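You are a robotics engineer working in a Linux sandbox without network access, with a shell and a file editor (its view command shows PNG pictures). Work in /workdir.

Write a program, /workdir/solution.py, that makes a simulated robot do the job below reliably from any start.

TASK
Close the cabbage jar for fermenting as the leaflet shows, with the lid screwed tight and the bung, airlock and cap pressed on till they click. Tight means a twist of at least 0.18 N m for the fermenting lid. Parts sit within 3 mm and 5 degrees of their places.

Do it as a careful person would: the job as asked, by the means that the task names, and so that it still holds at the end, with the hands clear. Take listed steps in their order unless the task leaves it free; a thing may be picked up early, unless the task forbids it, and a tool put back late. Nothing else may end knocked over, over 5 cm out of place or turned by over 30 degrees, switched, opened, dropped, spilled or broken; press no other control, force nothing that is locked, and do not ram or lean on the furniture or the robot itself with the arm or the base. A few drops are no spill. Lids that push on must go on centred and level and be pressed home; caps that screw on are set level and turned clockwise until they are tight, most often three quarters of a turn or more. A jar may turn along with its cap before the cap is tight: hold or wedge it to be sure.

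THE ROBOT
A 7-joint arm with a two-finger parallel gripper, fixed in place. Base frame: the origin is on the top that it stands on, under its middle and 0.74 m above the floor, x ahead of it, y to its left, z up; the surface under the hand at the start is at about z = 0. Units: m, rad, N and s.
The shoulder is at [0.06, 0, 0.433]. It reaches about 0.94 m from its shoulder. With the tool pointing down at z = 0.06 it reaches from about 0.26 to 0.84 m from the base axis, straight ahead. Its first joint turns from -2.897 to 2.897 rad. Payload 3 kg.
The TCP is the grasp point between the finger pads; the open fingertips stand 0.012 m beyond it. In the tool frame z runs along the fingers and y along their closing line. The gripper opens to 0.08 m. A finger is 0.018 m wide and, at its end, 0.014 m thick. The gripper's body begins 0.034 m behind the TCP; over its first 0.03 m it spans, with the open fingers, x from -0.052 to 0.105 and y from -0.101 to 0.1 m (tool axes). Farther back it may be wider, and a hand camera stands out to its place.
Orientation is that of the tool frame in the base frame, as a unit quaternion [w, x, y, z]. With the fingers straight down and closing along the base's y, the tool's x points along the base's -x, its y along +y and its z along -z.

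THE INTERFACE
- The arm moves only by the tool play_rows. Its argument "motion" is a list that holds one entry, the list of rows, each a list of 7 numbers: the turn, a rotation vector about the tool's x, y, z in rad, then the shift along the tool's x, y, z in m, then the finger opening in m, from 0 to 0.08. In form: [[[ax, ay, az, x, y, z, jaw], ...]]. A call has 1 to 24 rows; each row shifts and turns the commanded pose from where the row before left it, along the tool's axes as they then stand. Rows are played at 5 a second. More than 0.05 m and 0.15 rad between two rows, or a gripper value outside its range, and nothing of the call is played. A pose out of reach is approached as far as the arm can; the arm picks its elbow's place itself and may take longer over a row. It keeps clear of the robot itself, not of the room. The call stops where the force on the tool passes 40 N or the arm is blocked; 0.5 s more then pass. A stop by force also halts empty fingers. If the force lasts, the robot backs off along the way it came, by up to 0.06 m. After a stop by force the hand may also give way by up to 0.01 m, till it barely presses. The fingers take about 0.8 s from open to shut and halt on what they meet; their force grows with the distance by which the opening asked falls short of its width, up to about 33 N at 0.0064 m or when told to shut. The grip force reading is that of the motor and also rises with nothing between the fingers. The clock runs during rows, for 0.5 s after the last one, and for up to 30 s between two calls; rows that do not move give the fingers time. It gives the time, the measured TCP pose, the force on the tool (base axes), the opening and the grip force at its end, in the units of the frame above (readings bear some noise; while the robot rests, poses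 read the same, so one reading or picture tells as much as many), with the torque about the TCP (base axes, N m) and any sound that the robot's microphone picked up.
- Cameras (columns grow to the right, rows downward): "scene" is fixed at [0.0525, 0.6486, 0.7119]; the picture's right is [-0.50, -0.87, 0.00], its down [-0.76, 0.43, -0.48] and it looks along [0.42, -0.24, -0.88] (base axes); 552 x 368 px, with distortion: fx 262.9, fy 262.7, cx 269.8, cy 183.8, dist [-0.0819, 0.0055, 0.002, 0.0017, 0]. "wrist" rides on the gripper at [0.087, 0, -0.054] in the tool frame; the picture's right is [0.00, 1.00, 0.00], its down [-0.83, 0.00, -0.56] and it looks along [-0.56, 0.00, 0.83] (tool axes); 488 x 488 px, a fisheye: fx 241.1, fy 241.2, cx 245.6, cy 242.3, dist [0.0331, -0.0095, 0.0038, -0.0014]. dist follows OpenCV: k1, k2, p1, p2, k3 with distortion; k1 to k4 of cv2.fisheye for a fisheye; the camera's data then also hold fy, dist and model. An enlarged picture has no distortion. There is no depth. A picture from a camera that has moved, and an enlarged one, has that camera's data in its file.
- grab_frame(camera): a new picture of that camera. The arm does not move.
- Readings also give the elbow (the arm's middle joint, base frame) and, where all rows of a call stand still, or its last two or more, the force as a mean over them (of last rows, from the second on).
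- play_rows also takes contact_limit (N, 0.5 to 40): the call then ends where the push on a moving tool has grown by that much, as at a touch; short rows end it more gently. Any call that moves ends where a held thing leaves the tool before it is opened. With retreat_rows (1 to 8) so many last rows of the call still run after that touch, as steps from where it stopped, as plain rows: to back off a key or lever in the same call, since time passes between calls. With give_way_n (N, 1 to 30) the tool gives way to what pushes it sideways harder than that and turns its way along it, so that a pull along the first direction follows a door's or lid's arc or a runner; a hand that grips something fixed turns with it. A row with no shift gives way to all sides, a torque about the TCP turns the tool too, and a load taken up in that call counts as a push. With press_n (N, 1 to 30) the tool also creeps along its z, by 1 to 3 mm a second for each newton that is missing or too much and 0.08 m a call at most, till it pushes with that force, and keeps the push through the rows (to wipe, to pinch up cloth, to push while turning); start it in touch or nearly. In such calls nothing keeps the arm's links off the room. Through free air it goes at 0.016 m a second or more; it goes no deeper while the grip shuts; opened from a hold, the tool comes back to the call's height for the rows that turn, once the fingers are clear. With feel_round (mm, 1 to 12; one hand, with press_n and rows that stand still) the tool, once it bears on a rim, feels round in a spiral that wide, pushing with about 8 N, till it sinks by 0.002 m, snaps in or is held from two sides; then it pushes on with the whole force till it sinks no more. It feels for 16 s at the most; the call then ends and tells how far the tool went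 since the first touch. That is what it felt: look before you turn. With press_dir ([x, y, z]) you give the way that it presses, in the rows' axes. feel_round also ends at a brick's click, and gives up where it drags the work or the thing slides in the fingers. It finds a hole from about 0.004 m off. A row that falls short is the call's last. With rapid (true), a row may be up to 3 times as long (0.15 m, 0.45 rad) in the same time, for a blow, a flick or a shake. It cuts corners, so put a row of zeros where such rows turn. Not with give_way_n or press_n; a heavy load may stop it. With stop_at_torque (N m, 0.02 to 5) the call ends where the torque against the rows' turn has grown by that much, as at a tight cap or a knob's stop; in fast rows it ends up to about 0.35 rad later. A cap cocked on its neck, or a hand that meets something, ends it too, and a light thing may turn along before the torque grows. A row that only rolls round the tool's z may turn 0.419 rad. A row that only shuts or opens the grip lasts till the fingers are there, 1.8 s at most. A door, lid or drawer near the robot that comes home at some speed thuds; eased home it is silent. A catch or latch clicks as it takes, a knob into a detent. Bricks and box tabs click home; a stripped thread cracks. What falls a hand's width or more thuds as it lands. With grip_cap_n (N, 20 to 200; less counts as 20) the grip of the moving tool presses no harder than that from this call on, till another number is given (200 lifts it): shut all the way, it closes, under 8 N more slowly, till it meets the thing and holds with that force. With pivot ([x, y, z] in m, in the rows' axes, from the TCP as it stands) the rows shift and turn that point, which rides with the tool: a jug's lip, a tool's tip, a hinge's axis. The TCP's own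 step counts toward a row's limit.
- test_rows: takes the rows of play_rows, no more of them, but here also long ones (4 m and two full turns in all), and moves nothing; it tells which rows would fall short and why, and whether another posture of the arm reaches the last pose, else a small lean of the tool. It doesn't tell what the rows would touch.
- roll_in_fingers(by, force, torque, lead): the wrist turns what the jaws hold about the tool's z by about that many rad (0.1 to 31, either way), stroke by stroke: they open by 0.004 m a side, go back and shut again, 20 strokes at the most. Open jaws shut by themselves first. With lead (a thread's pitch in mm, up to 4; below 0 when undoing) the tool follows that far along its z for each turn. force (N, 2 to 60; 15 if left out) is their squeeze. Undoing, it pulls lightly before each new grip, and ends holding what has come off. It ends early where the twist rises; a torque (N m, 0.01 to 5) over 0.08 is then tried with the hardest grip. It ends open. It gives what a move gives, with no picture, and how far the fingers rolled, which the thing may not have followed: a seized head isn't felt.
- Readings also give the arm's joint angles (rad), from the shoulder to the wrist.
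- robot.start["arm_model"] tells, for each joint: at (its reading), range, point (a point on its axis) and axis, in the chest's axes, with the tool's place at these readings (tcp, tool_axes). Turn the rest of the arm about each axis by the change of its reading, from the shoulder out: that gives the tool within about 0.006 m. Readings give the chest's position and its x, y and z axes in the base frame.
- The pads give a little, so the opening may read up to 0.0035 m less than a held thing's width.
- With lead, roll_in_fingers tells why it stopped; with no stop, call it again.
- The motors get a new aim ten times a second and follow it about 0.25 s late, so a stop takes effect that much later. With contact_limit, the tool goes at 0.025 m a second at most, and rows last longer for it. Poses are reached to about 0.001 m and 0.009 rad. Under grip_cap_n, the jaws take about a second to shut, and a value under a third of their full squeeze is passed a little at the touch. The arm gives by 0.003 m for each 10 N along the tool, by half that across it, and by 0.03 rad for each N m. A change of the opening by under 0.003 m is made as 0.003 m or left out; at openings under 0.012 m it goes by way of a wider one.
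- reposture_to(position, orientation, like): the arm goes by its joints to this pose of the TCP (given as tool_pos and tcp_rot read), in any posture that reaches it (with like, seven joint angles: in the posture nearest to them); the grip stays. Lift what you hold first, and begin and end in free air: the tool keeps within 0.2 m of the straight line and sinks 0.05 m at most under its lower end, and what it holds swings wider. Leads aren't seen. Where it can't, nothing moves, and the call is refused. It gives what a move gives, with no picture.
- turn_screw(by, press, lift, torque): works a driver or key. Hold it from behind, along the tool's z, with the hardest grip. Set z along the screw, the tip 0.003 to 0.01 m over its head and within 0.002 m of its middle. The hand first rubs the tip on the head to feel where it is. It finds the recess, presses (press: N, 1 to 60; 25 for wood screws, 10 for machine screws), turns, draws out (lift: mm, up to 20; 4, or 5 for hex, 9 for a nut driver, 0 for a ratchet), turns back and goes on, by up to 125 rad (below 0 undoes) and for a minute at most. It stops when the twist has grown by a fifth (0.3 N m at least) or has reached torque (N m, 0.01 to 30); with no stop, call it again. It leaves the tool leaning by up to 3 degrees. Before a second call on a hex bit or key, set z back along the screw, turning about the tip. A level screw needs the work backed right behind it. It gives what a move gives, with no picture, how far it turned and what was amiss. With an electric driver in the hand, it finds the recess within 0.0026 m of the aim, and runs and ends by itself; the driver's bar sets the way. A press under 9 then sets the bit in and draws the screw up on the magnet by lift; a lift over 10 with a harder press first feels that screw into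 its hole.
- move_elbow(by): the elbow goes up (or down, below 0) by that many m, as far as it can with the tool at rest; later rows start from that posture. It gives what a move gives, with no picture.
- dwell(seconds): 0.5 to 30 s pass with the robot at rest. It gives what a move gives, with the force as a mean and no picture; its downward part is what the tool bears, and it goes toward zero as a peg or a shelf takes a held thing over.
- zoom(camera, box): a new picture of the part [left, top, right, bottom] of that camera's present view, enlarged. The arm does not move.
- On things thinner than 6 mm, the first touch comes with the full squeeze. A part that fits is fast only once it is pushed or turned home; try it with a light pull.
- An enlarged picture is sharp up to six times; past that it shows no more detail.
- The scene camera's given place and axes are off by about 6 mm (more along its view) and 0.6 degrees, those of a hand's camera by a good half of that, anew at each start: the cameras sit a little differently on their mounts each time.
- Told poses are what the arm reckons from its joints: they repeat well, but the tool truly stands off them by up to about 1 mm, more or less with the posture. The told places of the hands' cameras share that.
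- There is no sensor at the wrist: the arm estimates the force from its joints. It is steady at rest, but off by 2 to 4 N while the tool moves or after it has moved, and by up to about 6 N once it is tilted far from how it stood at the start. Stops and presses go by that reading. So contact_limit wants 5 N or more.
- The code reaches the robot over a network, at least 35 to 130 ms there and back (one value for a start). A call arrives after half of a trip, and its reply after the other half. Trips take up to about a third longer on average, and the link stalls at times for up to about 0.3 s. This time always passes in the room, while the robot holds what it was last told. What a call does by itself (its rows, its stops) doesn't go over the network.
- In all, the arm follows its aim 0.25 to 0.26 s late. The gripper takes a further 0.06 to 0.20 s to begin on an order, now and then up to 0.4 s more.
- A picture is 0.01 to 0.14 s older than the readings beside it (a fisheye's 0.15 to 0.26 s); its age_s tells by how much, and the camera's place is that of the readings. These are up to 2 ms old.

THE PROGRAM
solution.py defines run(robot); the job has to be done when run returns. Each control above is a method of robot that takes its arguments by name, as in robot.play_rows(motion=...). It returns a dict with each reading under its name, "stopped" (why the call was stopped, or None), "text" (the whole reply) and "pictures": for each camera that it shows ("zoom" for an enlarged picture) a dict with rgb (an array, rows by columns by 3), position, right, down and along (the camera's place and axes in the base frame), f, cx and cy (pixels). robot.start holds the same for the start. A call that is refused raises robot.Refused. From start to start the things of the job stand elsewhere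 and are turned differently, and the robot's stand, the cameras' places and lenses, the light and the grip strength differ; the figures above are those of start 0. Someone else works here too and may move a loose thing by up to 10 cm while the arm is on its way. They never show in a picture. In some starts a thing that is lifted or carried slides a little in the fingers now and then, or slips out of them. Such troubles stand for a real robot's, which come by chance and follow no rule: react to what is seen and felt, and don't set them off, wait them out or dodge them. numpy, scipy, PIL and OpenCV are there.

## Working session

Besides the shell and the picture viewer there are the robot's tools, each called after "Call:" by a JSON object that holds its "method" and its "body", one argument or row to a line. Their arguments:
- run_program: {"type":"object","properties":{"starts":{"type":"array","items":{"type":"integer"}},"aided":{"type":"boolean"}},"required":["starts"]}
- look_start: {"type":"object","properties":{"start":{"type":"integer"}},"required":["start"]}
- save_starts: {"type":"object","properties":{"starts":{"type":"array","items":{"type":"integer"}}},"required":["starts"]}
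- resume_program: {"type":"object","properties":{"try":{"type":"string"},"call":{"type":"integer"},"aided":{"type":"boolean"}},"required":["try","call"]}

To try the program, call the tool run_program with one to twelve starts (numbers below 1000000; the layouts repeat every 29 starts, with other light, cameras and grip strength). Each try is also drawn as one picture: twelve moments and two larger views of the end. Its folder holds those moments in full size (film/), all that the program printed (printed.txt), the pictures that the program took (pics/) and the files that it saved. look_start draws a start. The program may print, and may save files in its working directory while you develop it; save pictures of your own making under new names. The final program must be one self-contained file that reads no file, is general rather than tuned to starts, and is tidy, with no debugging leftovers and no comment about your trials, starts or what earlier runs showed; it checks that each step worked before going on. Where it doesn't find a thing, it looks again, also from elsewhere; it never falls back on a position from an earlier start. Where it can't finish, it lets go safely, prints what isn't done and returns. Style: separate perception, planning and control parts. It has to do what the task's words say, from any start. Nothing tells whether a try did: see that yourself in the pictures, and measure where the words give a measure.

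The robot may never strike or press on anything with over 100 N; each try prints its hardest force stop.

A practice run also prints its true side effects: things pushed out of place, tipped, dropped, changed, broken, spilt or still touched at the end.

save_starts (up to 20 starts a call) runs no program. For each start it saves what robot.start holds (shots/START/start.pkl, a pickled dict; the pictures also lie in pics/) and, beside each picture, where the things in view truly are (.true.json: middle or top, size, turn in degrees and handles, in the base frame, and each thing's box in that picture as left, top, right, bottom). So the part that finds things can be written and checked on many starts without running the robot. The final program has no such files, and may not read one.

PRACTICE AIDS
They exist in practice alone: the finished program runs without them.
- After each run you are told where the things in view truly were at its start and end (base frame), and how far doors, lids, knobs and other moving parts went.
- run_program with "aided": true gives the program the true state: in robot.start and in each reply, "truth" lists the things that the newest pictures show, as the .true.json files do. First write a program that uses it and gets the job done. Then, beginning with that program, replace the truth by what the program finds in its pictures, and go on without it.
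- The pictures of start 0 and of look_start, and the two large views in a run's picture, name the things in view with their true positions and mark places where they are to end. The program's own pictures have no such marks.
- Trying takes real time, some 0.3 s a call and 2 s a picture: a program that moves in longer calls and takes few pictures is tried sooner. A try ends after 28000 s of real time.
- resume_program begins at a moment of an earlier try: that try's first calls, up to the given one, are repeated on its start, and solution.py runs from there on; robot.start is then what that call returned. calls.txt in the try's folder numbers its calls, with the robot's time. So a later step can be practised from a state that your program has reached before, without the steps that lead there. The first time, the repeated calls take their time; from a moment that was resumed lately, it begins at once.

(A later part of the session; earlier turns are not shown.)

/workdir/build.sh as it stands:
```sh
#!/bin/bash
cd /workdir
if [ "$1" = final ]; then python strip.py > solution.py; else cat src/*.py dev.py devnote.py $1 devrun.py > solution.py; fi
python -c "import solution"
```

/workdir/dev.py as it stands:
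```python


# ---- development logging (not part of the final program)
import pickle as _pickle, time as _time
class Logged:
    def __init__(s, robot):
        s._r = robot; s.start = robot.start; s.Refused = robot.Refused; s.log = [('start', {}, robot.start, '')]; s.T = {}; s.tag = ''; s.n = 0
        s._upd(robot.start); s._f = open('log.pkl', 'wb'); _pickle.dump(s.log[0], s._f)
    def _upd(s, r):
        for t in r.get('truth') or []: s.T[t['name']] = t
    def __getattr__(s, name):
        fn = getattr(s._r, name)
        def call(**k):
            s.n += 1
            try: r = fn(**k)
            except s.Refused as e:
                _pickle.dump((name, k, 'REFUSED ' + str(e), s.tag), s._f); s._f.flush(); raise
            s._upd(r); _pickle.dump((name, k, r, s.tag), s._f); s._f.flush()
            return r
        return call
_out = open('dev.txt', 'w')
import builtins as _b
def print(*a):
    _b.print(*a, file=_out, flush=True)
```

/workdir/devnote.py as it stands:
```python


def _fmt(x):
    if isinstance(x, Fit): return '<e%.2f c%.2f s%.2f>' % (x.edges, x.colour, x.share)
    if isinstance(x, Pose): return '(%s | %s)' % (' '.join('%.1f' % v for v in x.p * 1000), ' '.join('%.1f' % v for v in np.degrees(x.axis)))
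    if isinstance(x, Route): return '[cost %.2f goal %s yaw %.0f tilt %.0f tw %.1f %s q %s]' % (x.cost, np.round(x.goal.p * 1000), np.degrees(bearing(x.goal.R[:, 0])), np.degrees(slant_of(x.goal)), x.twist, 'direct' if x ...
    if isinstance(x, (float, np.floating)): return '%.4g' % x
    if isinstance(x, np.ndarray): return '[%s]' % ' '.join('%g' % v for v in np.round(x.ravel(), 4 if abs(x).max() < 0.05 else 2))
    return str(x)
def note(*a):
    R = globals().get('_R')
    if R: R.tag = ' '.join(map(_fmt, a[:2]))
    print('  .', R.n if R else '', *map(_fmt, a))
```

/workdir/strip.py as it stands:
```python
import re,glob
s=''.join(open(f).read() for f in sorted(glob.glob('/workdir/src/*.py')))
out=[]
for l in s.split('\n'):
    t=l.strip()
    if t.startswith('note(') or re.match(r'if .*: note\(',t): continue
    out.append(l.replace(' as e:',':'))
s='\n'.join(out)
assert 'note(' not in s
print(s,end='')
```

```bash
cd /workdir && sed -n '/^# Planning/,/^# Control/p' solution.py | head -330
```

```text
# Planning
# ======================================================================================

class Kinematics:
    """Forward and inverse kinematics from the arm model, for many postures at once."""

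    JOINT_MARGIN = 0.06
    EXTRA_BEND = 0.13  # of the elbow; the arm makes up for this much by swinging the elbow out

    def __init__(self, start):
        model = start["arm_model"]
        chest = Pose(start["chest position"], np.transpose(start["chest axes"]))
        self.rest = np.array(model["at"])
        self.low, self.high = np.transpose(model["range"])
        self.high[3] += self.EXTRA_BEND
        self.points = chest @ np.array(model["point"])
        self.axes = unit(np.array(model["axis"]) @ chest.R.T)
        tool_axes = Rotation.from_matrix(np.transpose(model["tool_axes"])).as_matrix()
        self.tool = chest @ Pose(model["tcp"], tool_axes)
        self.cross = np.array([np.cross(np.eye(3), axis) for axis in self.axes])
        self.foot = flat(self.points[0])

    def chain(self, q):
        """Joint places (n, 7, 3), joint axes (n, 7, 3), TCP places and tool axes."""
        q = np.atleast_2d(q)
        R = np.broadcast_to(np.eye(3), (len(q), 3, 3))
        shift = np.zeros((len(q), 3))
        places, axes = [], []
        for j, K in enumerate(self.cross):
            place = shift + R @ self.points[j]
            places.append(place)
            axes.append(R @ self.axes[j])
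            angle = (q[:, j] - self.rest[j])[:, None, None]
            R = R @ (np.eye(3) + np.sin(angle) * K + (1 - np.cos(angle)) * (K @ K))
            shift = place - R @ self.points[j]
        return np.stack(places, 1), np.stack(axes, 1), shift + R @ self.tool.p, R @ self.tool.R

    def pose(self, q):
        _, _, p, R = self.chain(q)
        return Pose(p[0], R[0])

    def solve(self, p, R, seed, rounds=40):
        """Postures near the seeds that reach the poses (p, R), and which of them do."""
        low, high = self.low + self.JOINT_MARGIN, self.high - self.JOINT_MARGIN
        q = np.clip(np.atleast_2d(seed), low, high)
        p, R = np.broadcast_to(p, (len(q), 3)), np.broadcast_to(R, (len(q), 3, 3))
        reached = np.zeros(len(q), bool)
        for _ in range(rounds):
            todo = np.flatnonzero(~reached)
            if not len(todo):
                break
            places, axes, tcp, tool = self.chain(q[todo])
            error = np.c_[p[todo] - tcp, 0.3 * turn_vector(R[todo] @ tool.transpose(0, 2, 1))]
            reached[todo] = norm(error) < 3e-4
            columns = np.concatenate([np.cross(axes, tcp[:, None] - places), 0.3 * axes], 2)
            for _ in range(2):
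                normal = columns.transpose(0, 2, 1) @ columns + 2e-4 * np.eye(6)
                step = (columns @ np.linalg.solve(normal, error[..., None]))[..., 0]
                stuck = ((q[todo] <= low) & (step < 0)) | ((q[todo] >= high) & (step > 0))
                if not stuck.any():
                    break
                columns = columns * ~stuck[..., None]
            step *= np.minimum(1, 0.4 / np.maximum(abs(step).max(1), 1e-9))[:, None]
            q[todo] = np.clip(q[todo] + step, low, high)
        return q, reached

    def follow(self, chains, seeds):
        """Solves equally long chains of poses without a jump. Gives the postures for each chain that works out."""
        places = np.array([[pose.p for pose in poses] for poses in chains])
        axes = np.array([[pose.R for pose in poses] for poses in chains])
        postures, alive, q = np.zeros((*places.shape[:2], 7)), np.arange(len(chains)), seeds
        for k in range(places.shape[1]):
            solved, reached = self.solve(places[alive, k], axes[alive, k], q, 25 if k else 40)
            reached &= (abs(solved - q).max(1) < 0.8) | (k == 0)
            alive, q = alive[reached], solved[reached]
            postures[alive, k] = q
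        return {i: postures[i] for i in alive}

    def retraced(self, poses, path):
        """A path as the arm really takes it from the last pose to the first, or None if it gets stuck.
        With the wrist nearly straight, the forearm rolls in a way that only small steps foretell."""
        if path[:, 5].min() > 0.4 or self.overbent(path):
            return path
        steps = [a.towards(b, share) for a, b in zip(poses[:0:-1], poses[-2::-1]) for share in (0, 1 / 3, 2 / 3)]
        postures = self.follow([steps + poses[:1]], path[-1]).get(0)
        return None if postures is None else postures[::-3]

    def seeds(self, poses, swivel, flip):
        """Elbow-up postures from which to solve for the poses; swivel leans the elbow, flip rolls the forearm."""
        p, R = np.array([pose.p for pose in poses]), np.array([pose.R for pose in poses])
        wrist = p - WRIST * R[:, :, 2] - self.foot
        reach = norm(flat(wrist))
        q = np.zeros((len(p), 7))
        q[:, 0] = bearing(wrist) - swivel
        q[:, 1] = np.interp(reach, (0.2, 0.5, 0.8), (-0.3, 0.4, 1.1))
        q[:, 2] = swivel
        q[:, 3] = np.interp(reach, (0.2, 0.5, 0.8), (2.8, 2.1, 0.8))
        q[:, 4] = flip
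        q[:, 5] = np.where(flip, 0.3, np.interp(reach, (0.2, 0.5, 0.8), (0.3, 0.7, 1.2)))
        left = self.chain(q)[3].transpose(0, 2, 1) @ R
        roll = np.arctan2(left[:, 1, 0] - left[:, 0, 1], left[:, 0, 0] + left[:, 1, 1])
        middle = (self.low[6] + self.high[6]) / 2
        q[:, 6] = middle + wrap(roll - middle)
        return q

    def unfolded(self, q, swing):
        """A posture with the hand high and pointing down, to the side where a given posture has the wrist."""
        azimuth = np.clip(bearing(self.chain(q)[0][0, 4] - self.foot) + swing, self.low[0], self.high[0])
        return np.array([azimuth, -0.1, 0.0, 2.2, 0.0, 1.04, q[6]])

    @staticmethod
    def facing_forward(path):
        """The same arm shapes with the shoulder turned half round, if it ends facing backwards."""
        if abs(path[-1, 2]) < np.pi / 2:
            return path
        twin = path * (1, -1, 1, 1, 1, 1, 1)
        twin[:, [0, 2]] -= np.pi * np.sign(path[-1, [0, 2]])
        return twin

    def overbent(self, path):
        """Whether the arm has to swing its elbow out somewhere on a path."""
        return path[:, 3].max() > self.high[3] - self.EXTRA_BEND - 0.02

    def winds_up(self, path):
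        """Whether the elbow has to swing out while the upper arm passes the upright; the shoulder then spins."""
        return self.overbent(path) and path[:, 1].max() > -0.12

    def drifted(self, path):
        """The postures that the arm may drift into on a path. An elbow that is off the middle keeps to its side."""
        if not self.overbent(path):
            return path
        _, _, p, R = self.chain(path)
        swivels = (np.sign(path[0, 2]),) if abs(path[:, 2]).min() > 0.3 else (1, -1)
        return np.concatenate([self.solve(p, R, path + (swivel - path[:, 2:3]) * (-1, 0, 1, 0, 0, 0, 0))[0]
                               for swivel in swivels])

    def slack(self, q):
        """How far the nearest joint is from its limit."""
        return np.minimum(q - self.low, self.high - q).min(-1)


@dataclass
class Route:
    """A way down to a goal at one orientation: from top, at carrying height, by way of near."""
    goal: Pose
    lead: np.ndarray            # from the goal to near
    opening: float              # of the fingers
    cost: float = 0.0
    twist: float = 0.0          # the hand can turn this far clockwise about the upright at the goal
    direct: bool = True         # a part taken this way can go on the jar without a new grip
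    aside: float = 0.0          # the hand stands this far off the part; the fingers slide it over as they shut
    gap: float = 0.0            # between the hand at the goal and the nearest obstacle
    rise: np.ndarray = None     # from near to top
    path: np.ndarray = None     # the joint angles at each of the stations

    @property
    def near(self):
        return self.goal + self.lead

    def stations(self):
        """Poses along the way, from the far end of the twist up to the top."""
        angles = np.linspace(self.twist, 0, 1 + int(2.2 * abs(self.twist)))[:-1]
        return ([self.goal.turned(-Z * angle) for angle in angles]
                + [self.goal + self.lead * share for share in (0, 0.33, 0.67, 1)]
                + [self.near + self.rise * share for share in (0.15, 0.3, 0.5, 0.75, 1)])


@functools.lru_cache
def hand_points(opening):
    return np.concatenate([solid.skin(0.012) for solid in HAND_BODY]
                          + [solid.skin(0.005) for solid in fingers(opening)])


def load_points(part, hold):
    """Points on a held part, in the tool frame; hold is the tool's pose in the part's frame."""
    return hold.local(np.concatenate([solid.skin(0.008) for solid in part.shape.solids]))


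def clearance(points, solids):
    """The least distance from some points to some solids, counted up to 0.05."""
    middle = (points.min(0) + points.max(0)) / 2
    reach = norm(points - middle).max() + 0.05
    return min([0.05] + [solid.distance(points).min() for solid in solids if solid.distance(middle) < reach])


def sieve(routes, solids, most=4000):
    """Drops the routes at whose goal the hand plainly lies in a solid, and thins out the rest if they are many."""
    places = np.reshape([route.goal.p for route in routes], (-1, 3))
    axes = np.reshape([route.goal.R for route in routes], (-1, 3, 3))
    alive = np.arange(len(routes))
    for point in np.concatenate([solid.skin(0.035) for solid in HAND_BODY]):
        alive = alive[distance(solids, places[alive] + axes[alive] @ point) > 0]
    return [routes[i] for i in alive[::1 + len(alive) // most]]


def slant_of(hold):
    """The tilt of the hand on a part that stands upright; positive with the camera lifted."""
    return np.arctan2(hold.R[2, 0], -hold.R[2, 2])


def fingertip_drop(tilt):
    return 0.012 * np.cos(tilt) + 0.009 * abs(np.sin(tilt))


def hand_drop(tilt):
    """How far below the TCP the lowest point of the tilted hand is."""
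    x, _, z = hand_points(0.08).T
    return (np.multiply.outer(np.cos(tilt), z) - np.multiply.outer(np.sin(tilt), x)).max(-1)


YAWS = np.arange(24) * np.pi / 12
TILTS = (0.0, 0.1, -0.1, 0.2, -0.2, 0.3, -0.3, 0.4, -0.4, 0.52, -0.52, 0.7, -0.7, 0.85, 1.0)
RELEASE_TILTS = np.arange(-0.7, 1.49, 0.02)
# The lowest heights of the TCP at which both hand and wrist stay off the table.
RELEASE_HEIGHTS = np.maximum(hand_drop(RELEASE_TILTS) + 0.003, 0.072 - WRIST * np.cos(RELEASE_TILTS))


def grip_height(part, tilt):
    """How far above the foot of an upright part the TCP takes it."""
    return max(part.grip, part.floor + fingertip_drop(tilt) + 0.001)


@functools.lru_cache
def standing_grips(part):
    """Grips on an upright part: the tool's pose in the part's frame, the opening on the way, and a cost."""
    return [(Pose(R=turn(Z * yaw)) @ Pose((0, offset, grip_height(part, tilt)), hand_down(0.0, tilt)),
             part.width + 0.016, 0.8 * abs(tilt))
            for yaw, tilt, offset in itertools.product(YAWS, TILTS, {part.offset, -part.offset})]


@functools.lru_cache
def skirt_grips(part):
    """The same for a part that lies open side up: one finger goes in, and the hand leans along the wall."""
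    return [(Pose(0.002 * Z, turn(Z * yaw) @ turn(Y * np.pi))
             @ Pose(side * Y * (part.radius - part.skirt / 2), hand_down(0.0, tilt)), part.skirt + 0.016, 0.0)
            for yaw, tilt, side in itertools.product(YAWS, (-0.78, -0.7, -0.64, -0.58, -0.3, 0, 0.4), (1, -1))]


@functools.lru_cache
def any_grips(part, lean, fine=False):
    """The same for a part at any lean; best across its axis, else askew. The fine choice is for tight corners."""
    yaws = np.arange(72) * np.pi / 36 if fine else YAWS
    tilts = np.arange(-0.5, 1.35, 0.1) if fine else (-0.52, -0.43, -0.35, -0.18, 0, 0.18, 0.35, 0.6, 0.7, 0.8, 0.9, 1)
    pose, grips = part.resting(np.zeros(3), lean), []
    skin = pose @ np.concatenate([solid.skin(0.002) for solid in part.shape.solids])
    heights = (part.grip, 0.67 * part.height, 0.5 * part.height, 0.15 * part.height)
    shifts = (0, 0.004, -0.004) if fine else (0,)
    for yaw, tilt, along, shift, offset in itertools.product(yaws, tilts, heights, shifts, {part.offset, -part.offset}):
        skew = abs(np.sin(yaw) * np.sin(lean))
        if skew > 0.1 and (tilt > 0.65 or along == part.grip) and not fine:
            continue
        tool = Pose(pose @ (Z * along) + shift * heading(yaw), hand_down(yaw, tilt)) @ Pose(Y * offset)
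        lowest = hand_drop(tilt) + 0.0035 + 0.021 * (part is AIRLOCK and skew > 0.9)
        tool = tool.at_height(max(tool.p[2], lowest))
        x, y, z = tool.local(skin).T
        between = y[(abs(x) < 0.01) & (z < 0.013) & (abs(y) < 0.05)]
        on_pads = y[(abs(x) < 0.008) & (abs(z) < 0.007) & (abs(y) < 0.05)]
        if len(on_pads) and 0.9 * part.width < np.ptp(between) < min(0.071, np.ptp(on_pads) / 0.85 + 0.001):
            cost = 0.4 * abs(tilt) + 2.5 * skew ** 2 + 20 * abs(along - 0.65 * part.height) + 80 * abs(shift)
            grips.append((pose.inverse() @ tool @ Pose(Y * (between.min() + between.max()) / 2),
                          round(min(np.ptp(between) + 0.015, 0.08), 3), cost + 4 * part.thinness(along)))
    return grips


@dataclass
class Release:
    """How a held part is let go on the table."""
    rank: int       # of the rest that it then takes, among the part's rests
    risk: float     # 0 if it is set right into that rest, 1 if it only just falls into it
    tilt: float     # of the hand
    height: float   # of the TCP


def best_release(part, hold):
    """The release that brings a held part into the best rest that the tilt of the hand allows."""
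    up = np.stack([np.sin(RELEASE_TILTS), 0 * RELEASE_TILTS, -np.cos(RELEASE_TILTS)], 1)
    held = hold.inverse()
    leans = np.arccos(np.clip(up @ held.axis, -1, 1))
    touching = part.foot_height(leans) - up @ held.p
    heights = np.maximum(touching, RELEASE_HEIGHTS)
    for rank, (lean, tolerance) in enumerate(part.rests):
        risks = (abs(leans - lean) / tolerance) ** 2 + ((heights - touching) / part.fall) ** 2
        i = (risks + 0.01 * abs(RELEASE_TILTS)).argmin()
        if risks[i] < 1 or rank == len(part.rests) - 1:
            return Release(rank, risks[i], RELEASE_TILTS[i], heights[i])


def turns_over(part, hold):
    """Whether this is a grip on the skirt by which an upturned part can be tipped on to its foot."""
    return part.shows_skirt(Pose(R=hold.R @ hand_down(0.0))) and best_release(part, hold).rank == 0


def settled(part, pose):
    """The pose that a part comes to rest in when it is let go."""
    lean, _ = min(part.rests, key=lambda rest: abs(pose.lean - rest[0]) / rest[1])
    return part.resting(flat(part.middle(pose)), lean, bearing(pose.axis) * (not is_round(lean)))


class Planner:
    """Chooses how the hand gets to things without touching anything else."""

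    CARRY_HEIGHT = 0.33    # clears everything on the table
    CLUTTER_HEIGHT = 0.14  # only the leaflet and the jar stand higher
    LEAST_GAP = 0.002
    SHOULDER_ROOM = 0.285  # the wrist stays this far from the shoulder
    NEW_GRIP_COST = 2.5
    ARM_SHAPES = ((0, 0), (0.7, 0), (-0.7, 0), (0, 2.4), (0, -2.4))  # swivel of the elbow, flip of the wrist

    def __init__(self, kinematics, world):
        self.kinematics, self.world = kinematics, world
        self.jar_routes = {}  # the best route to the jar for each kind of hold
        self.mishaps = []  # goals of routes on which something went wrong

    def routes(self, wishes, avoid, graze=(), load=np.zeros((0, 3))):
        """Yields the routes among wishes that the arm can take, best first.

        Hand and load keep well clear of the solids in avoid; the hand may pass close to graze.
        """
        doubt, passed = self.world.table.doubt_reader(), []
        for route in wishes:
            points = route.goal @ hand_points(route.opening)
            if points[:, 2].min() < self.LEAST_GAP or clearance(points, graze) < self.LEAST_GAP / 2:
                continue
            route.gap = clearance(points, avoid)
            if route.gap >= self.LEAST_GAP:
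                route.cost += 0.016 / (route.gap + 0.003) + 6 * doubt(points).mean()
                route.cost += sum(np.all(np.less(route.goal.gap(goal), (0.04, 0.6))) for goal in self.mishaps)
                passed += self._rises(route, np.r_[hand_points(route.opening), load])
        waiting = []
        for route in self._reachable(passed):
```

Call:
{"method": "run_program", "body": {
  "starts": [300,301,302,303,304]
}}

```text
start 300: the program ran to its end; ended at 833 s after 487 calls; force stops 0; side effects: none; picture: runs/124_start300/film.png
truly, at the start (base frame, m): follower disc middle [0.085, 0.274, 0.025], turned -23.0 degrees; stoneware weight middle [0.053, 0.55, 0.02], turned -54.0 degrees; rim seal middle [0.228, 0.403, 0.006], turned -101.0 degrees; airlock bell middle [0.351, -0.003, 0.016], turned -9.0 degrees; fermenting lid middle [0.388, 0.474, 0.021], turned -147.0 degrees; rubber bung middle [0.297, -0.067, 0.011], turned 152.0 degrees; airlock middle [0.139, -0.254, 0.017], turned -41.0 degrees; airlock cap middle [0.278, 0.01, 0.008], turned -118.0 degrees; leaflet middle [0.515, 0.165, 0.133], turned -98.0 degrees; cabbage jar middle [0.255, 0.16, 0.079], turned -90.0 degrees
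truly, at the end (base frame, m): follower disc middle [0.255, 0.161, 0.119], turned -59.0 degrees; stoneware weight middle [0.255, 0.16, 0.119], turned -104.0 degrees; airlock bell middle [0.257, 0.161, 0.218], turned 22.0 degrees; fermenting lid middle [0.255, 0.16, 0.151], turned 20.0 degrees; rubber bung middle [0.255, 0.16, 0.174], turned -167.0 degrees; airlock middle [0.256, 0.16, 0.207], turned 23.0 degrees; airlock cap middle [0.257, 0.161, 0.243], turned -148.0 degrees; cabbage jar middle [0.255, 0.16, 0.079], turned -95.0 degrees; leaflet middle [0.515, 0.165, 0.133], turned -98.0 degrees
The jar is closed.

start 301: the program ran to its end; ended at 709 s after 429 calls; force stops 0; side effects: none; picture: runs/124_start301/film.png
truly, at the start (base frame, m): follower disc middle [0.892, 0.091, 0.025], turned 0.0 degrees; stoneware weight middle [0.655, -0.123, 0.02], turned -126.0 degrees; rim seal middle [0.617, 0.163, 0.006], turned 73.0 degrees; airlock bell middle [0.381, -0.05, 0.016], turned 82.0 degrees; fermenting lid middle [0.811, -0.059, 0.021], turned -142.0 degrees; rubber bung middle [0.472, 0.031, 0.011], turned -48.0 degrees; airlock middle [0.391, -0.195, 0.017], turned 26.0 degrees; airlock cap middle [0.316, -0.153, 0.008], turned 75.0 degrees
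truly, at the end (base frame, m): follower disc middle [0.511, -0.104, 0.119], turned 151.0 degrees; stoneware weight middle [0.511, -0.105, 0.119], turned -126.0 degrees; airlock bell middle [0.511, -0.104, 0.217], turned -114.0 degrees; fermenting lid middle [0.51, -0.104, 0.151], turned -89.0 degrees; rubber bung middle [0.51, -0.104, 0.173], turned -5.0 degrees; airlock middle [0.511, -0.104, 0.206], turned 0.0 degrees; airlock cap middle [0.511, -0.104, 0.243], turned -105.0 degrees; cabbage jar middle [0.51, -0.104, 0.079], turned 180.0 degrees; leaflet middle [0.533, -0.386, 0.133], turned 167.0 degrees
follower disc: it slipped out of the fingers
The jar is closed.

start 302: the program ran to its end; ended at 802 s after 478 calls; force stops 0; side effects: none; picture: runs/124_start302/film.png
truly, at the start (base frame, m): follower disc middle [0.436, 0.427, 0.025], turned 2.0 degrees; stoneware weight middle [0.676, 0.572, 0.02], turned -5.0 degrees; rim seal middle [0.694, 0.406, 0.006], turned -48.0 degrees; airlock bell middle [0.233, -0.124, 0.016], turned 81.0 degrees; fermenting lid middle [0.568, 0.301, 0.021], turned -117.0 degrees; rubber bung middle [0.307, 0.314, 0.011], turned 123.0 degrees; airlock middle [0.398, -0.05, 0.017], turned 146.0 degrees; airlock cap middle [0.275, 0.187, 0.008], turned 8.0 degrees; cabbage jar middle [0.435, 0.216, 0.079], turned -135.0 degrees; leaflet middle [0.664, 0.108, 0.133], turned -134.0 degrees
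truly, at the end (base frame, m): airlock bell middle [0.436, 0.216, 0.217], turned 142.0 degrees; fermenting lid middle [0.435, 0.216, 0.151], turned 83.0 degrees; rubber bung middle [0.435, 0.216, 0.173], turned -14.0 degrees; airlock middle [0.435, 0.215, 0.206], turned 15.0 degrees; airlock cap middle [0.435, 0.215, 0.243], turned -82.0 degrees; cabbage jar middle [0.435, 0.216, 0.079], turned -138.0 degrees; leaflet middle [0.664, 0.107, 0.133], turned -134.0 degrees
weight: it slipped out of the fingers
rim seal: it slipped out of the fingers
The jar is closed.

start 303: the program ran to its end; ended at 661 s after 406 calls; force stops 0; side effects: none; picture: runs/124_start303/film.png
truly, at the start (base frame, m): follower disc middle [0.487, -0.353, 0.025], turned -88.0 degrees; stoneware weight middle [0.778, -0.138, 0.02], turned -135.0 degrees; rim seal middle [0.526, -0.121, 0.006], turned 115.0 degrees; airlock bell middle [0.191, -0.236, 0.016], turned 126.0 degrees; fermenting lid middle [0.65, -0.352, 0.021], turned 87.0 degrees; rubber bung middle [0.126, -0.364, 0.011], turned -21.0 degrees; airlock middle [0.181, -0.357, 0.017], turned -150.0 degrees; airlock cap middle [-0.069, -0.36, 0.008], turned 46.0 degrees; cabbage jar middle [0.36, -0.255, 0.079], turned -180.0 degrees; leaflet middle [0.346, -0.537, 0.133], turned 175.0 degrees
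truly, at the end (base frame, m): airlock bell middle [0.36, -0.254, 0.217], turned 68.0 degrees; fermenting lid middle [0.36, -0.255, 0.151], turned -106.0 degrees; rubber bung middle [0.36, -0.255, 0.173], turned -19.0 degrees; airlock middle [0.36, -0.255, 0.206], turned -73.0 degrees; airlock cap middle [0.36, -0.256, 0.243], turned -104.0 degrees; cabbage jar middle [0.36, -0.255, 0.079], turned 175.0 degrees; leaflet middle [0.346, -0.537, 0.133], turned 175.0 degrees
The jar is closed.

start 304: the program ran to its end; ended at 698 s after 419 calls; force stops 0; side effects: none; picture: runs/124_start304/film.png
truly, at the start (base frame, m): follower disc middle [0.551, 0.291, 0.025], turned 1.0 degrees; stoneware weight middle [0.474, 0.394, 0.02], turned -110.0 degrees; rim seal middle [0.623, 0.544, 0.006], turned 17.0 degrees; airlock bell middle [0.415, 0.047, 0.016], turned 68.0 degrees; fermenting lid middle [0.686, 0.198, 0.021], turned 36.0 degrees; rubber bung middle [0.405, 0.194, 0.011], turned 90.0 degrees; airlock middle [0.262, 0.031, 0.017], turned 57.0 degrees; airlock cap middle [0.375, -0.122, 0.008], turned -101.0 degrees; cabbage jar middle [0.506, 0.145, 0.079], turned -135.0 degrees; leaflet middle [0.738, -0.023, 0.133], turned -142.0 degrees; drying block middle [0.262, -0.078, 0.011], turned -135.0 degrees
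truly, at the end (base frame, m): follower disc middle [0.506, 0.146, 0.119], turned -77.0 degrees; stoneware weight middle [0.506, 0.146, 0.119], turned -146.0 degrees; airlock bell middle [0.508, 0.145, 0.217], turned 70.0 degrees; fermenting lid middle [0.505, 0.145, 0.151], turned 73.0 degrees; rubber bung middle [0.505, 0.145, 0.173], turned -114.0 degrees; airlock middle [0.506, 0.145, 0.206], turned 4.0 degrees; airlock cap middle [0.506, 0.146, 0.243], turned -176.0 degrees; cabbage jar middle [0.505, 0.145, 0.079], turned -137.0 degrees; leaflet middle [0.738, -0.023, 0.133], turned -142.0 degrees
The jar is closed.
```

Call:
{"method": "run_program", "body": {
  "starts": [305,306,307,308,309]
}}

```text
start 305: the program ran to its end; ended at 822 s after 524 calls; force stops 1, the hardest at 40 N; side effects: none; picture: runs/125_start305/film.png
truly, at the start (base frame, m): follower disc middle [0.48, -0.124, 0.025], turned 172.0 degrees; stoneware weight middle [0.7, -0.211, 0.02], turned -179.0 degrees; rim seal middle [0.792, -0.083, 0.006], turned -46.0 degrees; airlock bell middle [0.252, -0.331, 0.016], turned -116.0 degrees; fermenting lid middle [0.56, -0.323, 0.021], turned -39.0 degrees; rubber bung middle [-0.031, -0.336, 0.011], turned -114.0 degrees; airlock middle [0.207, -0.232, 0.017], turned 68.0 degrees; airlock cap middle [0.034, -0.31, 0.008], turned -176.0 degrees; cabbage jar middle [0.36, -0.255, 0.079], turned -180.0 degrees; leaflet middle [0.377, -0.522, 0.133], turned -176.0 degrees
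truly, at the end (base frame, m): follower disc middle [0.36, -0.255, 0.119], turned 48.0 degrees; stoneware weight middle [0.36, -0.256, 0.119], turned -123.0 degrees; airlock bell middle [0.36, -0.255, 0.217], turned -55.0 degrees; fermenting lid middle [0.36, -0.255, 0.151], turned 25.0 degrees; rubber bung middle [0.36, -0.255, 0.173], turned 17.0 degrees; airlock middle [0.36, -0.255, 0.206], turned -44.0 degrees; airlock cap middle [0.36, -0.255, 0.243], turned -146.0 degrees; cabbage jar middle [0.36, -0.255, 0.079], turned 176.0 degrees; leaflet middle [0.377, -0.522, 0.133], turned -176.0 degrees
bung: the fingers shut to 17 mm, which is not the bung
bung: the hand touched something as it turned
The jar is closed.

start 306: the program ran to its end; ended at 679 s after 405 calls; force stops 0; side effects: none; picture: runs/125_start306/film.png
truly, at the start (base frame, m): follower disc middle [0.751, 0.318, 0.025], turned -101.0 degrees; stoneware weight middle [0.562, 0.486, 0.02], turned 70.0 degrees; rim seal middle [0.709, 0.457, 0.006], turned 42.0 degrees; airlock bell middle [0.408, 0.003, 0.016], turned -131.0 degrees; fermenting lid middle [0.396, 0.295, 0.021], turned -140.0 degrees; rubber bung middle [0.459, 0.074, 0.011], turned 171.0 degrees; airlock middle [0.313, -0.167, 0.017], turned 63.0 degrees; airlock cap middle [0.225, 0.034, 0.008], turned -141.0 degrees; drying block middle [0.262, -0.078, 0.011], turned -135.0 degrees; kraut spoon middle [0.488, -0.403, 0.008], turned -123.0 degrees; green cabbage middle [0.332, -0.502, 0.068], turned -135.0 degrees; leaflet middle [0.712, 0.022, 0.133], turned -132.0 degrees; cabbage jar middle [0.506, 0.145, 0.079], turned -135.0 degrees
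truly, at the end (base frame, m): follower disc middle [0.506, 0.145, 0.119], turned 145.0 degrees; stoneware weight middle [0.506, 0.145, 0.119], turned -54.0 degrees; airlock bell middle [0.506, 0.146, 0.217], turned 49.0 degrees; fermenting lid middle [0.506, 0.145, 0.151], turned -92.0 degrees; rubber bung middle [0.506, 0.145, 0.173], turned -98.0 degrees; airlock middle [0.506, 0.145, 0.206], turned 15.0 degrees; airlock cap middle [0.506, 0.145, 0.243], turned -141.0 degrees; cabbage jar middle [0.506, 0.145, 0.079], turned -139.0 degrees; leaflet middle [0.712, 0.022, 0.133], turned -132.0 degrees
The jar is closed.

start 307: the program ran to its end; ended at 632 s after 388 calls; force stops 0; side effects: none; picture: runs/125_start307/film.png
truly, at the start (base frame, m): follower disc middle [0.544, 0.316, 0.025], turned -130.0 degrees; stoneware weight middle [0.637, 0.032, 0.02], turned 115.0 degrees; rim seal middle [0.793, 0.281, 0.006], turned -11.0 degrees; airlock bell middle [0.223, -0.004, 0.016], turned 7.0 degrees; fermenting lid middle [0.788, 0.143, 0.021], turned -110.0 degrees; rubber bung middle [0.423, 0.299, 0.011], turned -115.0 degrees; airlock middle [0.419, 0.238, 0.017], turned -51.0 degrees; airlock cap middle [0.33, 0.06, 0.008], turned -24.0 degrees; cabbage jar middle [0.51, 0.095, 0.079], turned -180.0 degrees; drying block middle [0.18, 0.11, 0.011], turned -180.0 degrees
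truly, at the end (base frame, m): stoneware weight middle [0.51, 0.095, 0.119], turned -143.0 degrees; airlock bell middle [0.512, 0.095, 0.218], turned 22.0 degrees; fermenting lid middle [0.51, 0.095, 0.151], turned -134.0 degrees; rubber bung middle [0.511, 0.095, 0.173], turned -139.0 degrees; airlock middle [0.511, 0.096, 0.207], turned 15.0 degrees; airlock cap middle [0.511, 0.096, 0.243], turned -10.0 degrees; cabbage jar middle [0.51, 0.095, 0.079], turned 178.0 degrees; leaflet middle [0.572, -0.15, 0.133], turned -177.0 degrees
The jar is closed.

start 308: the program ran to its end; ended at 741 s after 444 calls; force stops 0; side effects: none; picture: runs/125_start308/film.png
truly, at the start (base frame, m): follower disc middle [0.308, 0.204, 0.025], turned -58.0 degrees; stoneware weight middle [0.661, 0.382, 0.02], turned -71.0 degrees; rim seal middle [0.407, 0.326, 0.006], turned 44.0 degrees; airlock bell middle [0.393, 0.173, 0.016], turned -82.0 degrees; fermenting lid middle [0.562, 0.189, 0.021], turned -175.0 degrees; rubber bung middle [0.252, 0.068, 0.011], turned 129.0 degrees; airlock middle [0.348, -0.173, 0.017], turned 70.0 degrees; airlock cap middle [0.286, -0.035, 0.008], turned -55.0 degrees; cabbage jar middle [0.4, 0.039, 0.079], turned -135.0 degrees
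truly, at the end (base frame, m): follower disc middle [0.399, 0.039, 0.119], turned 178.0 degrees; stoneware weight middle [0.4, 0.039, 0.119], turned 0.0 degrees; airlock bell middle [0.4, 0.039, 0.217], turned 143.0 degrees; fermenting lid middle [0.399, 0.039, 0.151], turned 100.0 degrees; rubber bung middle [0.4, 0.039, 0.173], turned -176.0 degrees; airlock middle [0.4, 0.039, 0.206], turned -44.0 degrees; airlock cap middle [0.4, 0.038, 0.243], turned -55.0 degrees; cabbage jar middle [0.399, 0.039, 0.079], turned -139.0 degrees; leaflet middle [0.615, -0.187, 0.133], turned -143.0 degrees
The jar is closed.

start 309: the program ran to its end; ended at 787 s after 469 calls; force stops 0; side effects: none; picture: runs/125_start309/film.png
truly, at the start (base frame, m): follower disc middle [0.252, 0.162, 0.025], turned -16.0 degrees; stoneware weight middle [0.306, 0.336, 0.02], turned 130.0 degrees; rim seal middle [0.358, 0.111, 0.006], turned -36.0 degrees; airlock bell middle [0.43, -0.055, 0.016], turned -44.0 degrees; fermenting lid middle [0.56, 0.218, 0.021], turned -171.0 degrees; rubber bung middle [0.202, -0.117, 0.011], turned 105.0 degrees; airlock middle [-0.001, -0.393, 0.017], turned 117.0 degrees; airlock cap middle [0.298, -0.163, 0.008], turned -101.0 degrees; leaflet middle [0.589, -0.217, 0.133], turned -141.0 degrees; cabbage jar middle [0.329, -0.032, 0.079], turned -135.0 degrees
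truly, at the end (base frame, m): follower disc middle [0.328, -0.032, 0.119], turned -51.0 degrees; stoneware weight middle [0.328, -0.032, 0.119], turned 108.0 degrees; airlock bell middle [0.329, -0.033, 0.217], turned 1.0 degrees; fermenting lid middle [0.329, -0.032, 0.151], turned -3.0 degrees; rubber bung middle [0.329, -0.032, 0.173], turned 172.0 degrees; airlock middle [0.329, -0.032, 0.206], turned -15.0 degrees; airlock cap middle [0.329, -0.032, 0.243], turned 49.0 degrees; cabbage jar middle [0.329, -0.032, 0.079], turned -140.0 degrees; leaflet middle [0.589, -0.217, 0.133], turned -141.0 degrees
The jar is closed.
```

```bash
cd /workdir; ls runs/125_start305; cat runs/125_start305/printed.txt; sed -n 225,400p runs/125_start305/calls.txt | awk '{printf "%s:%s ", $1, substr($4,1,5); if (NF>4) printf "[%s] ", $0} END {print ""}' | fold -w 200; ls runs/125_start305/pics/*.png | sed 's/.*\///' | tr '\n' ' '
```

```text
calls.txt
film
film.png
pics
printed.txt
solution.py
bung: the fingers shut to 17 mm, which is not the bung
bung: the hand touched something as it turned
The jar is closed.
225:play_ 226:play_ 227:dwell 228:zoom 229:play_ 230:play_ 231:play_ 232:play_ 233:play_ 234:play_ 235:play_ 236:play_ 237:play_ 238:play_ 239:play_ 240:play_ 241:repos 242:dwell 243:zoom 244:repos 24
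5:dwell 246:zoom 247:repos 248:repos 249:test_ 250:dwell 251:grab_ 252:play_ 253:play_ 254:dwell 255:zoom 256:play_ 257:play_ 258:play_ 259:play_ 260:play_ 261:play_ 262:play_ 263:repos 264:test_ 265:
dwell 266:grab_ 267:play_ 268:play_ 269:dwell 270:zoom 271:play_ 272:repos 273:dwell 274:grab_ 275:repos 276:test_ 277:dwell 278:grab_ 279:play_ 280:play_ 281:dwell 282:zoom 283:play_ 284:repos 285:te
st_ 286:dwell 287:grab_ 288:play_ 289:play_ 290:dwell 291:zoom 292:play_ 293:play_ 294:play_ 295:play_ 296:play_ 297:play_ 298:repos 299:repos 300:test_ 301:play_ 302:play_ 303:play_ 304:play_ 305:pla
y_ 306:play_ 307:play_ 308:repos 309:repos 310:test_ 311:dwell 312:grab_ 313:repos 314:test_ 315:dwell 316:grab_ 317:play_ 318:play_ 319:dwell 320:zoom 321:play_ 322:repos 323:test_ 324:dwell 325:grab
_ 326:play_ 327:play_ 328:dwell 329:zoom 330:play_ 331:play_ 332:play_ 333:play_ 334:play_ 335:play_ 336:repos 337:repos 338:test_ 339:play_ 340:play_ 341:dwell 342:zoom 343:play_ 344:play_ 345:play_ 
346:play_ 347:play_ 348:play_ 349:play_ 350:play_ 351:play_ 352:play_ 353:play_ 354:play_ 355:play_ 356:play_ 357:dwell 358:zoom 359:play_ 360:play_ 361:play_ 362:play_ 363:play_ 364:play_ 365:play_ 3
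66:play_ 367:play_ 368:play_ 369:play_ 370:play_ 371:dwell 372:zoom 373:play_ 374:play_ 375:play_ 376:play_ 377:play_ 378:play_ 379:play_ 380:play_ 381:repos 382:dwell 383:zoom 384:repos 385:dwell 386
:zoom 387:repos 388:test_ 389:dwell 390:grab_ 391:play_ 392:play_ 393:dwell 394:zoom 395:play_ 396:repos 397:test_ 398:dwell 399:grab_ 400:play_ 
000_scene.png 000_wrist.png 003_wrist.png 007_wrist.png 012_wrist.png 015_wrist.png 019_wrist.png 023_zoom.png 027_zoom.png 030_zoom.png 035_wrist.png 040_zoom.png 054_zoom.png 073_zoom.png 077_zoom.png 082_wrist.png 086_zoom.png 100_zoom.png 117_zoom.png 120_zoom.png 126_wrist.png 130_zoom.png 145_zoom.png 156_zoom.png 166_zoom.png 177_zoom.png 188_zoom.png 199_zoom.png 209_zoom.png 221_zoom.png 224_zoom.png 229_wrist.png 233_zoom.png 246_zoom.png 261_zoom.png 277_zoom.png 280_zoom.png 286_wrist.png 290_zoom.png 302_wrist.png 306_zoom.png 310_wrist.png 315_wrist.png 319_zoom.png 324_wrist.png 329_zoom.png 351_wrist.png 356_wrist.png 360_zoom.png 365_wrist.png 369_zoom.png 383_zoom.png 400_zoom.png 414_zoom.png 426_zoom.png 429_zoom.png 433_wrist.png 437_zoom.png 442_wrist.png 447_zoom.png 459_zoom.png 493_zoom.png 497_zoom.png 501_wrist.png 505_zoom.png 517_zoom.png 530_zoom.png 533_zoom.png 537_wrist.png 541_zoom.png 554_zoom.png 569_zoom.png 572_zoom.png 
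```

View /workdir/runs/125_start305/film.png

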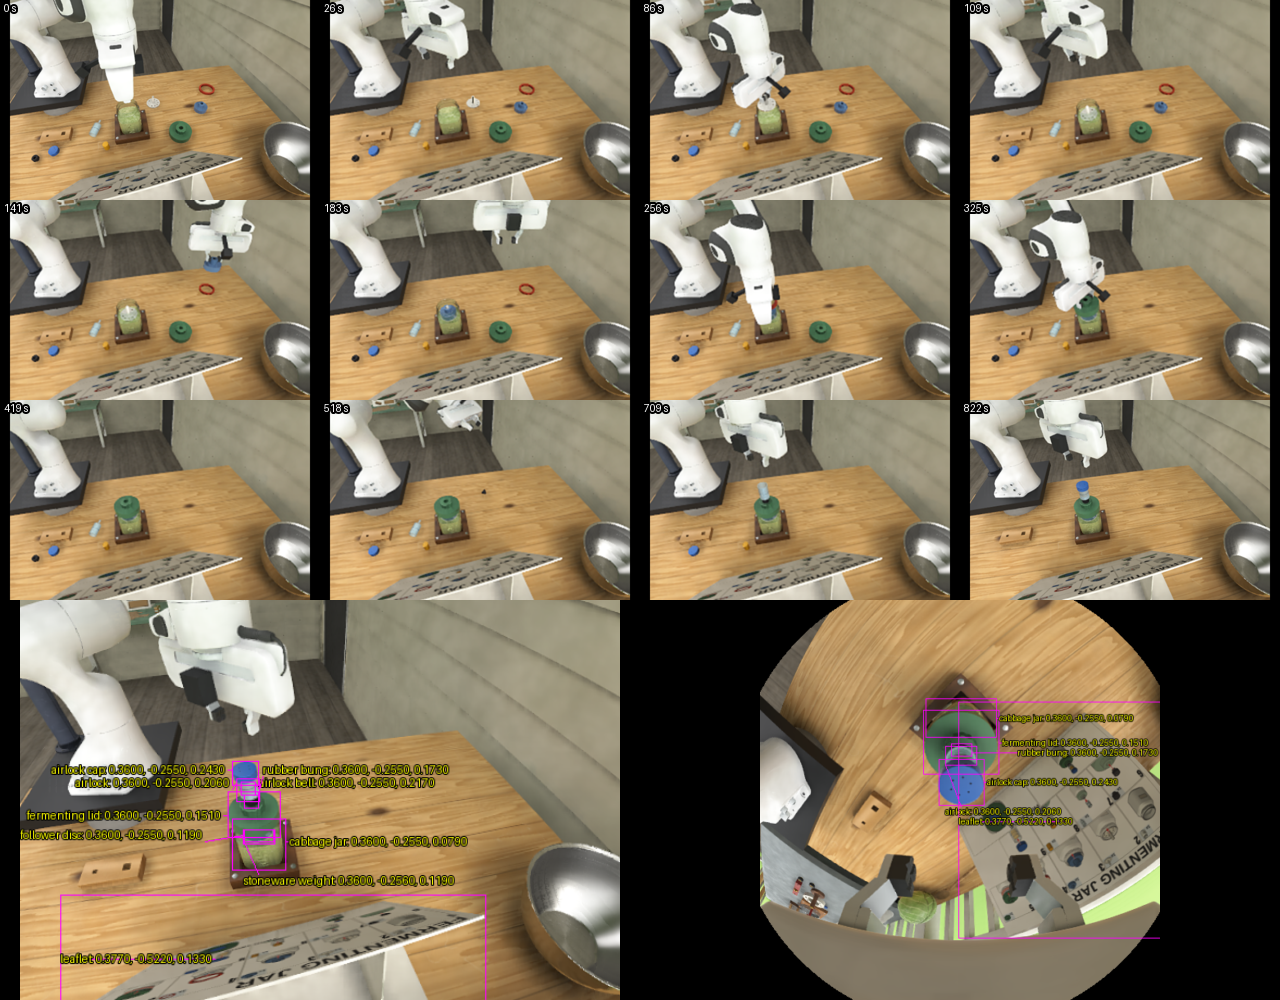

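```bash
cd /workdir && cp solution.py tmp/final_125.py && ./build.sh
```

```text
(no output)
```

Call:
{"method": "run_program", "body": {
  "starts": [305,310,311,312,313]
}}

```text
start 305: the program ran to its end; ended at 687 s after 439 calls; force stops 0; side effects: none; picture: runs/126_start305/film.png
truly, at the start (base frame, m): follower disc middle [0.48, -0.124, 0.025], turned 172.0 degrees; stoneware weight middle [0.7, -0.211, 0.02], turned -179.0 degrees; rim seal middle [0.792, -0.083, 0.006], turned -46.0 degrees; airlock bell middle [0.252, -0.331, 0.016], turned -116.0 degrees; fermenting lid middle [0.56, -0.323, 0.021], turned -39.0 degrees; rubber bung middle [-0.031, -0.336, 0.011], turned -114.0 degrees; airlock middle [0.207, -0.232, 0.017], turned 68.0 degrees; airlock cap middle [0.034, -0.31, 0.008], turned -176.0 degrees; cabbage jar middle [0.36, -0.255, 0.079], turned -180.0 degrees; leaflet middle [0.377, -0.522, 0.133], turned -176.0 degrees
truly, at the end (base frame, m): follower disc middle [0.36, -0.255, 0.119], turned 48.0 degrees; stoneware weight middle [0.36, -0.255, 0.119], turned -125.0 degrees; airlock bell middle [0.361, -0.256, 0.217], turned -55.0 degrees; fermenting lid middle [0.36, -0.255, 0.151], turned 23.0 degrees; rubber bung middle [0.36, -0.255, 0.173], turned 111.0 degrees; airlock middle [0.36, -0.255, 0.206], turned -45.0 degrees; airlock cap middle [0.36, -0.255, 0.243], turned -146.0 degrees; cabbage jar middle [0.36, -0.255, 0.079], turned 175.0 degrees; leaflet middle [0.377, -0.522, 0.133], turned -176.0 degrees
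The jar is closed.

start 310: the program ran to its end; ended at 937 s after 534 calls; force stops 0; side effects: none; picture: runs/126_start310/film.png
truly, at the start (base frame, m): follower disc middle [0.654, 0.151, 0.025], turned -137.0 degrees; stoneware weight middle [0.221, 0.058, 0.02], turned 19.0 degrees; rim seal middle [0.433, -0.024, 0.006], turned -118.0 degrees; airlock bell middle [0.216, -0.186, 0.016], turned -117.0 degrees; fermenting lid middle [0.415, 0.154, 0.021], turned 142.0 degrees; rubber bung middle [0.194, -0.132, 0.011], turned -143.0 degrees; airlock middle [0.254, -0.223, 0.017], turned -131.0 degrees; airlock cap middle [-0.055, -0.216, 0.008], turned -129.0 degrees; leaflet middle [0.556, -0.196, 0.133], turned -146.0 degrees; cabbage jar middle [0.293, -0.067, 0.079], turned -135.0 degrees
truly, at the end (base frame, m): follower disc middle [0.293, -0.067, 0.119], turned 7.0 degrees; airlock bell middle [0.293, -0.068, 0.217], turned -11.0 degrees; fermenting lid middle [0.293, -0.067, 0.151], turned -52.0 degrees; rubber bung middle [0.293, -0.067, 0.173], turned -59.0 degrees; airlock middle [0.293, -0.067, 0.206], turned 4.0 degrees; airlock cap middle [0.293, -0.067, 0.242], turned -9.0 degrees; cabbage jar middle [0.293, -0.067, 0.079], turned -140.0 degrees; leaflet middle [0.556, -0.196, 0.133], turned -146.0 degrees
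The jar is closed.

start 311: the program ran to its end; ended at 735 s after 428 calls; force stops 0; side effects: none; picture: runs/126_start311/film.png
truly, at the start (base frame, m): follower disc middle [0.677, 0.57, 0.025], turned -127.0 degrees; stoneware weight middle [0.538, 0.334, 0.02], turned 141.0 degrees; rim seal middle [0.516, 0.529, 0.006], turned -63.0 degrees; airlock bell middle [0.353, -0.081, 0.016], turned -73.0 degrees; fermenting lid middle [0.755, 0.317, 0.021], turned 31.0 degrees; rubber bung middle [0.167, -0.124, 0.011], turned 83.0 degrees; airlock middle [0.471, 0.073, 0.017], turned -87.0 degrees; airlock cap middle [0.309, 0.143, 0.008], turned -68.0 degrees
truly, at the end (base frame, m): follower disc middle [0.434, 0.215, 0.119], turned -144.0 degrees; stoneware weight middle [0.433, 0.215, 0.119], turned -130.0 degrees; airlock bell middle [0.435, 0.215, 0.217], turned -119.0 degrees; fermenting lid middle [0.435, 0.216, 0.151], turned 23.0 degrees; rubber bung middle [0.435, 0.216, 0.173], turned 106.0 degrees; airlock middle [0.435, 0.216, 0.206], turned 21.0 degrees; airlock cap middle [0.435, 0.216, 0.243], turned -174.0 degrees; cabbage jar middle [0.435, 0.216, 0.079], turned -137.0 degrees; leaflet middle [0.646, -0.019, 0.133], turned -139.0 degrees
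The jar is closed.

start 312: the program ran to its end; ended at 833 s after 497 calls; force stops 0; side effects: none; picture: runs/126_start312/film.png
truly, at the start (base frame, m): follower disc middle [0.087, -0.155, 0.025], turned -173.0 degrees; stoneware weight middle [0.241, 0.044, 0.02], turned 54.0 degrees; rim seal middle [0.155, 0.301, 0.006], turned 8.0 degrees; airlock bell middle [0.247, -0.294, 0.016], turned 101.0 degrees; fermenting lid middle [0.343, 0.16, 0.021], turned -10.0 degrees; rubber bung middle [0.316, -0.372, 0.011], turned 96.0 degrees; airlock middle [0.119, -0.467, 0.017], turned 97.0 degrees; airlock cap middle [0.357, -0.257, 0.008], turned 163.0 degrees; kraut mixing bowl middle [0.56, 0.39, 0.063], turned -90.0 degrees; leaflet middle [0.559, -0.046, 0.133], turned -101.0 degrees
truly, at the end (base frame, m): follower disc middle [0.256, -0.139, 0.119], turned 166.0 degrees; airlock bell middle [0.256, -0.138, 0.217], turned 151.0 degrees; fermenting lid middle [0.255, -0.14, 0.151], turned 127.0 degrees; rubber bung middle [0.255, -0.14, 0.173], turned 30.0 degrees; airlock middle [0.255, -0.14, 0.207], turned -45.0 degrees; airlock cap middle [0.256, -0.14, 0.243], turned -107.0 degrees; cabbage jar middle [0.255, -0.14, 0.079], turned -95.0 degrees; leaflet middle [0.559, -0.046, 0.133], turned -101.0 degrees; drying block middle [0.24, -0.47, 0.011], turned -90.0 degrees
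follower disc: the follower disc does not sit right on the jar
The jar is closed.

start 313: the program ran to its end; ended at 988 s after 555 calls; force stops 0; side effects: none; picture: runs/126_start313/film.png
truly, at the start (base frame, m): follower disc middle [0.375, -0.185, 0.025], turned -171.0 degrees; stoneware weight middle [0.499, 0.061, 0.02], turned -31.0 degrees; rim seal middle [0.576, -0.277, 0.006], turned -138.0 degrees; airlock bell middle [0.132, -0.148, 0.016], turned -151.0 degrees; fermenting lid middle [0.484, -0.122, 0.021], turned 100.0 degrees; rubber bung middle [0.272, -0.062, 0.011], turned -92.0 degrees; airlock middle [0.056, -0.274, 0.017], turned 176.0 degrees; airlock cap middle [0.341, -0.072, 0.008], turned 72.0 degrees; cabbage jar middle [0.26, -0.205, 0.079], turned -180.0 degrees; leaflet middle [0.257, -0.454, 0.133], turned 169.0 degrees
truly, at the end (base frame, m): airlock bell middle [0.259, -0.206, 0.218], turned -126.0 degrees; fermenting lid middle [0.26, -0.205, 0.151], turned -48.0 degrees; rubber bung middle [0.26, -0.205, 0.174], turned 125.0 degrees; airlock middle [0.26, -0.206, 0.207], turned -35.0 degrees; airlock cap middle [0.26, -0.207, 0.243], turned 87.0 degrees; cabbage jar middle [0.26, -0.205, 0.079], turned 175.0 degrees; leaflet middle [0.257, -0.454, 0.133], turned 169.0 degrees
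weight: the weight does not sit right on the jar
The jar is closed.
```

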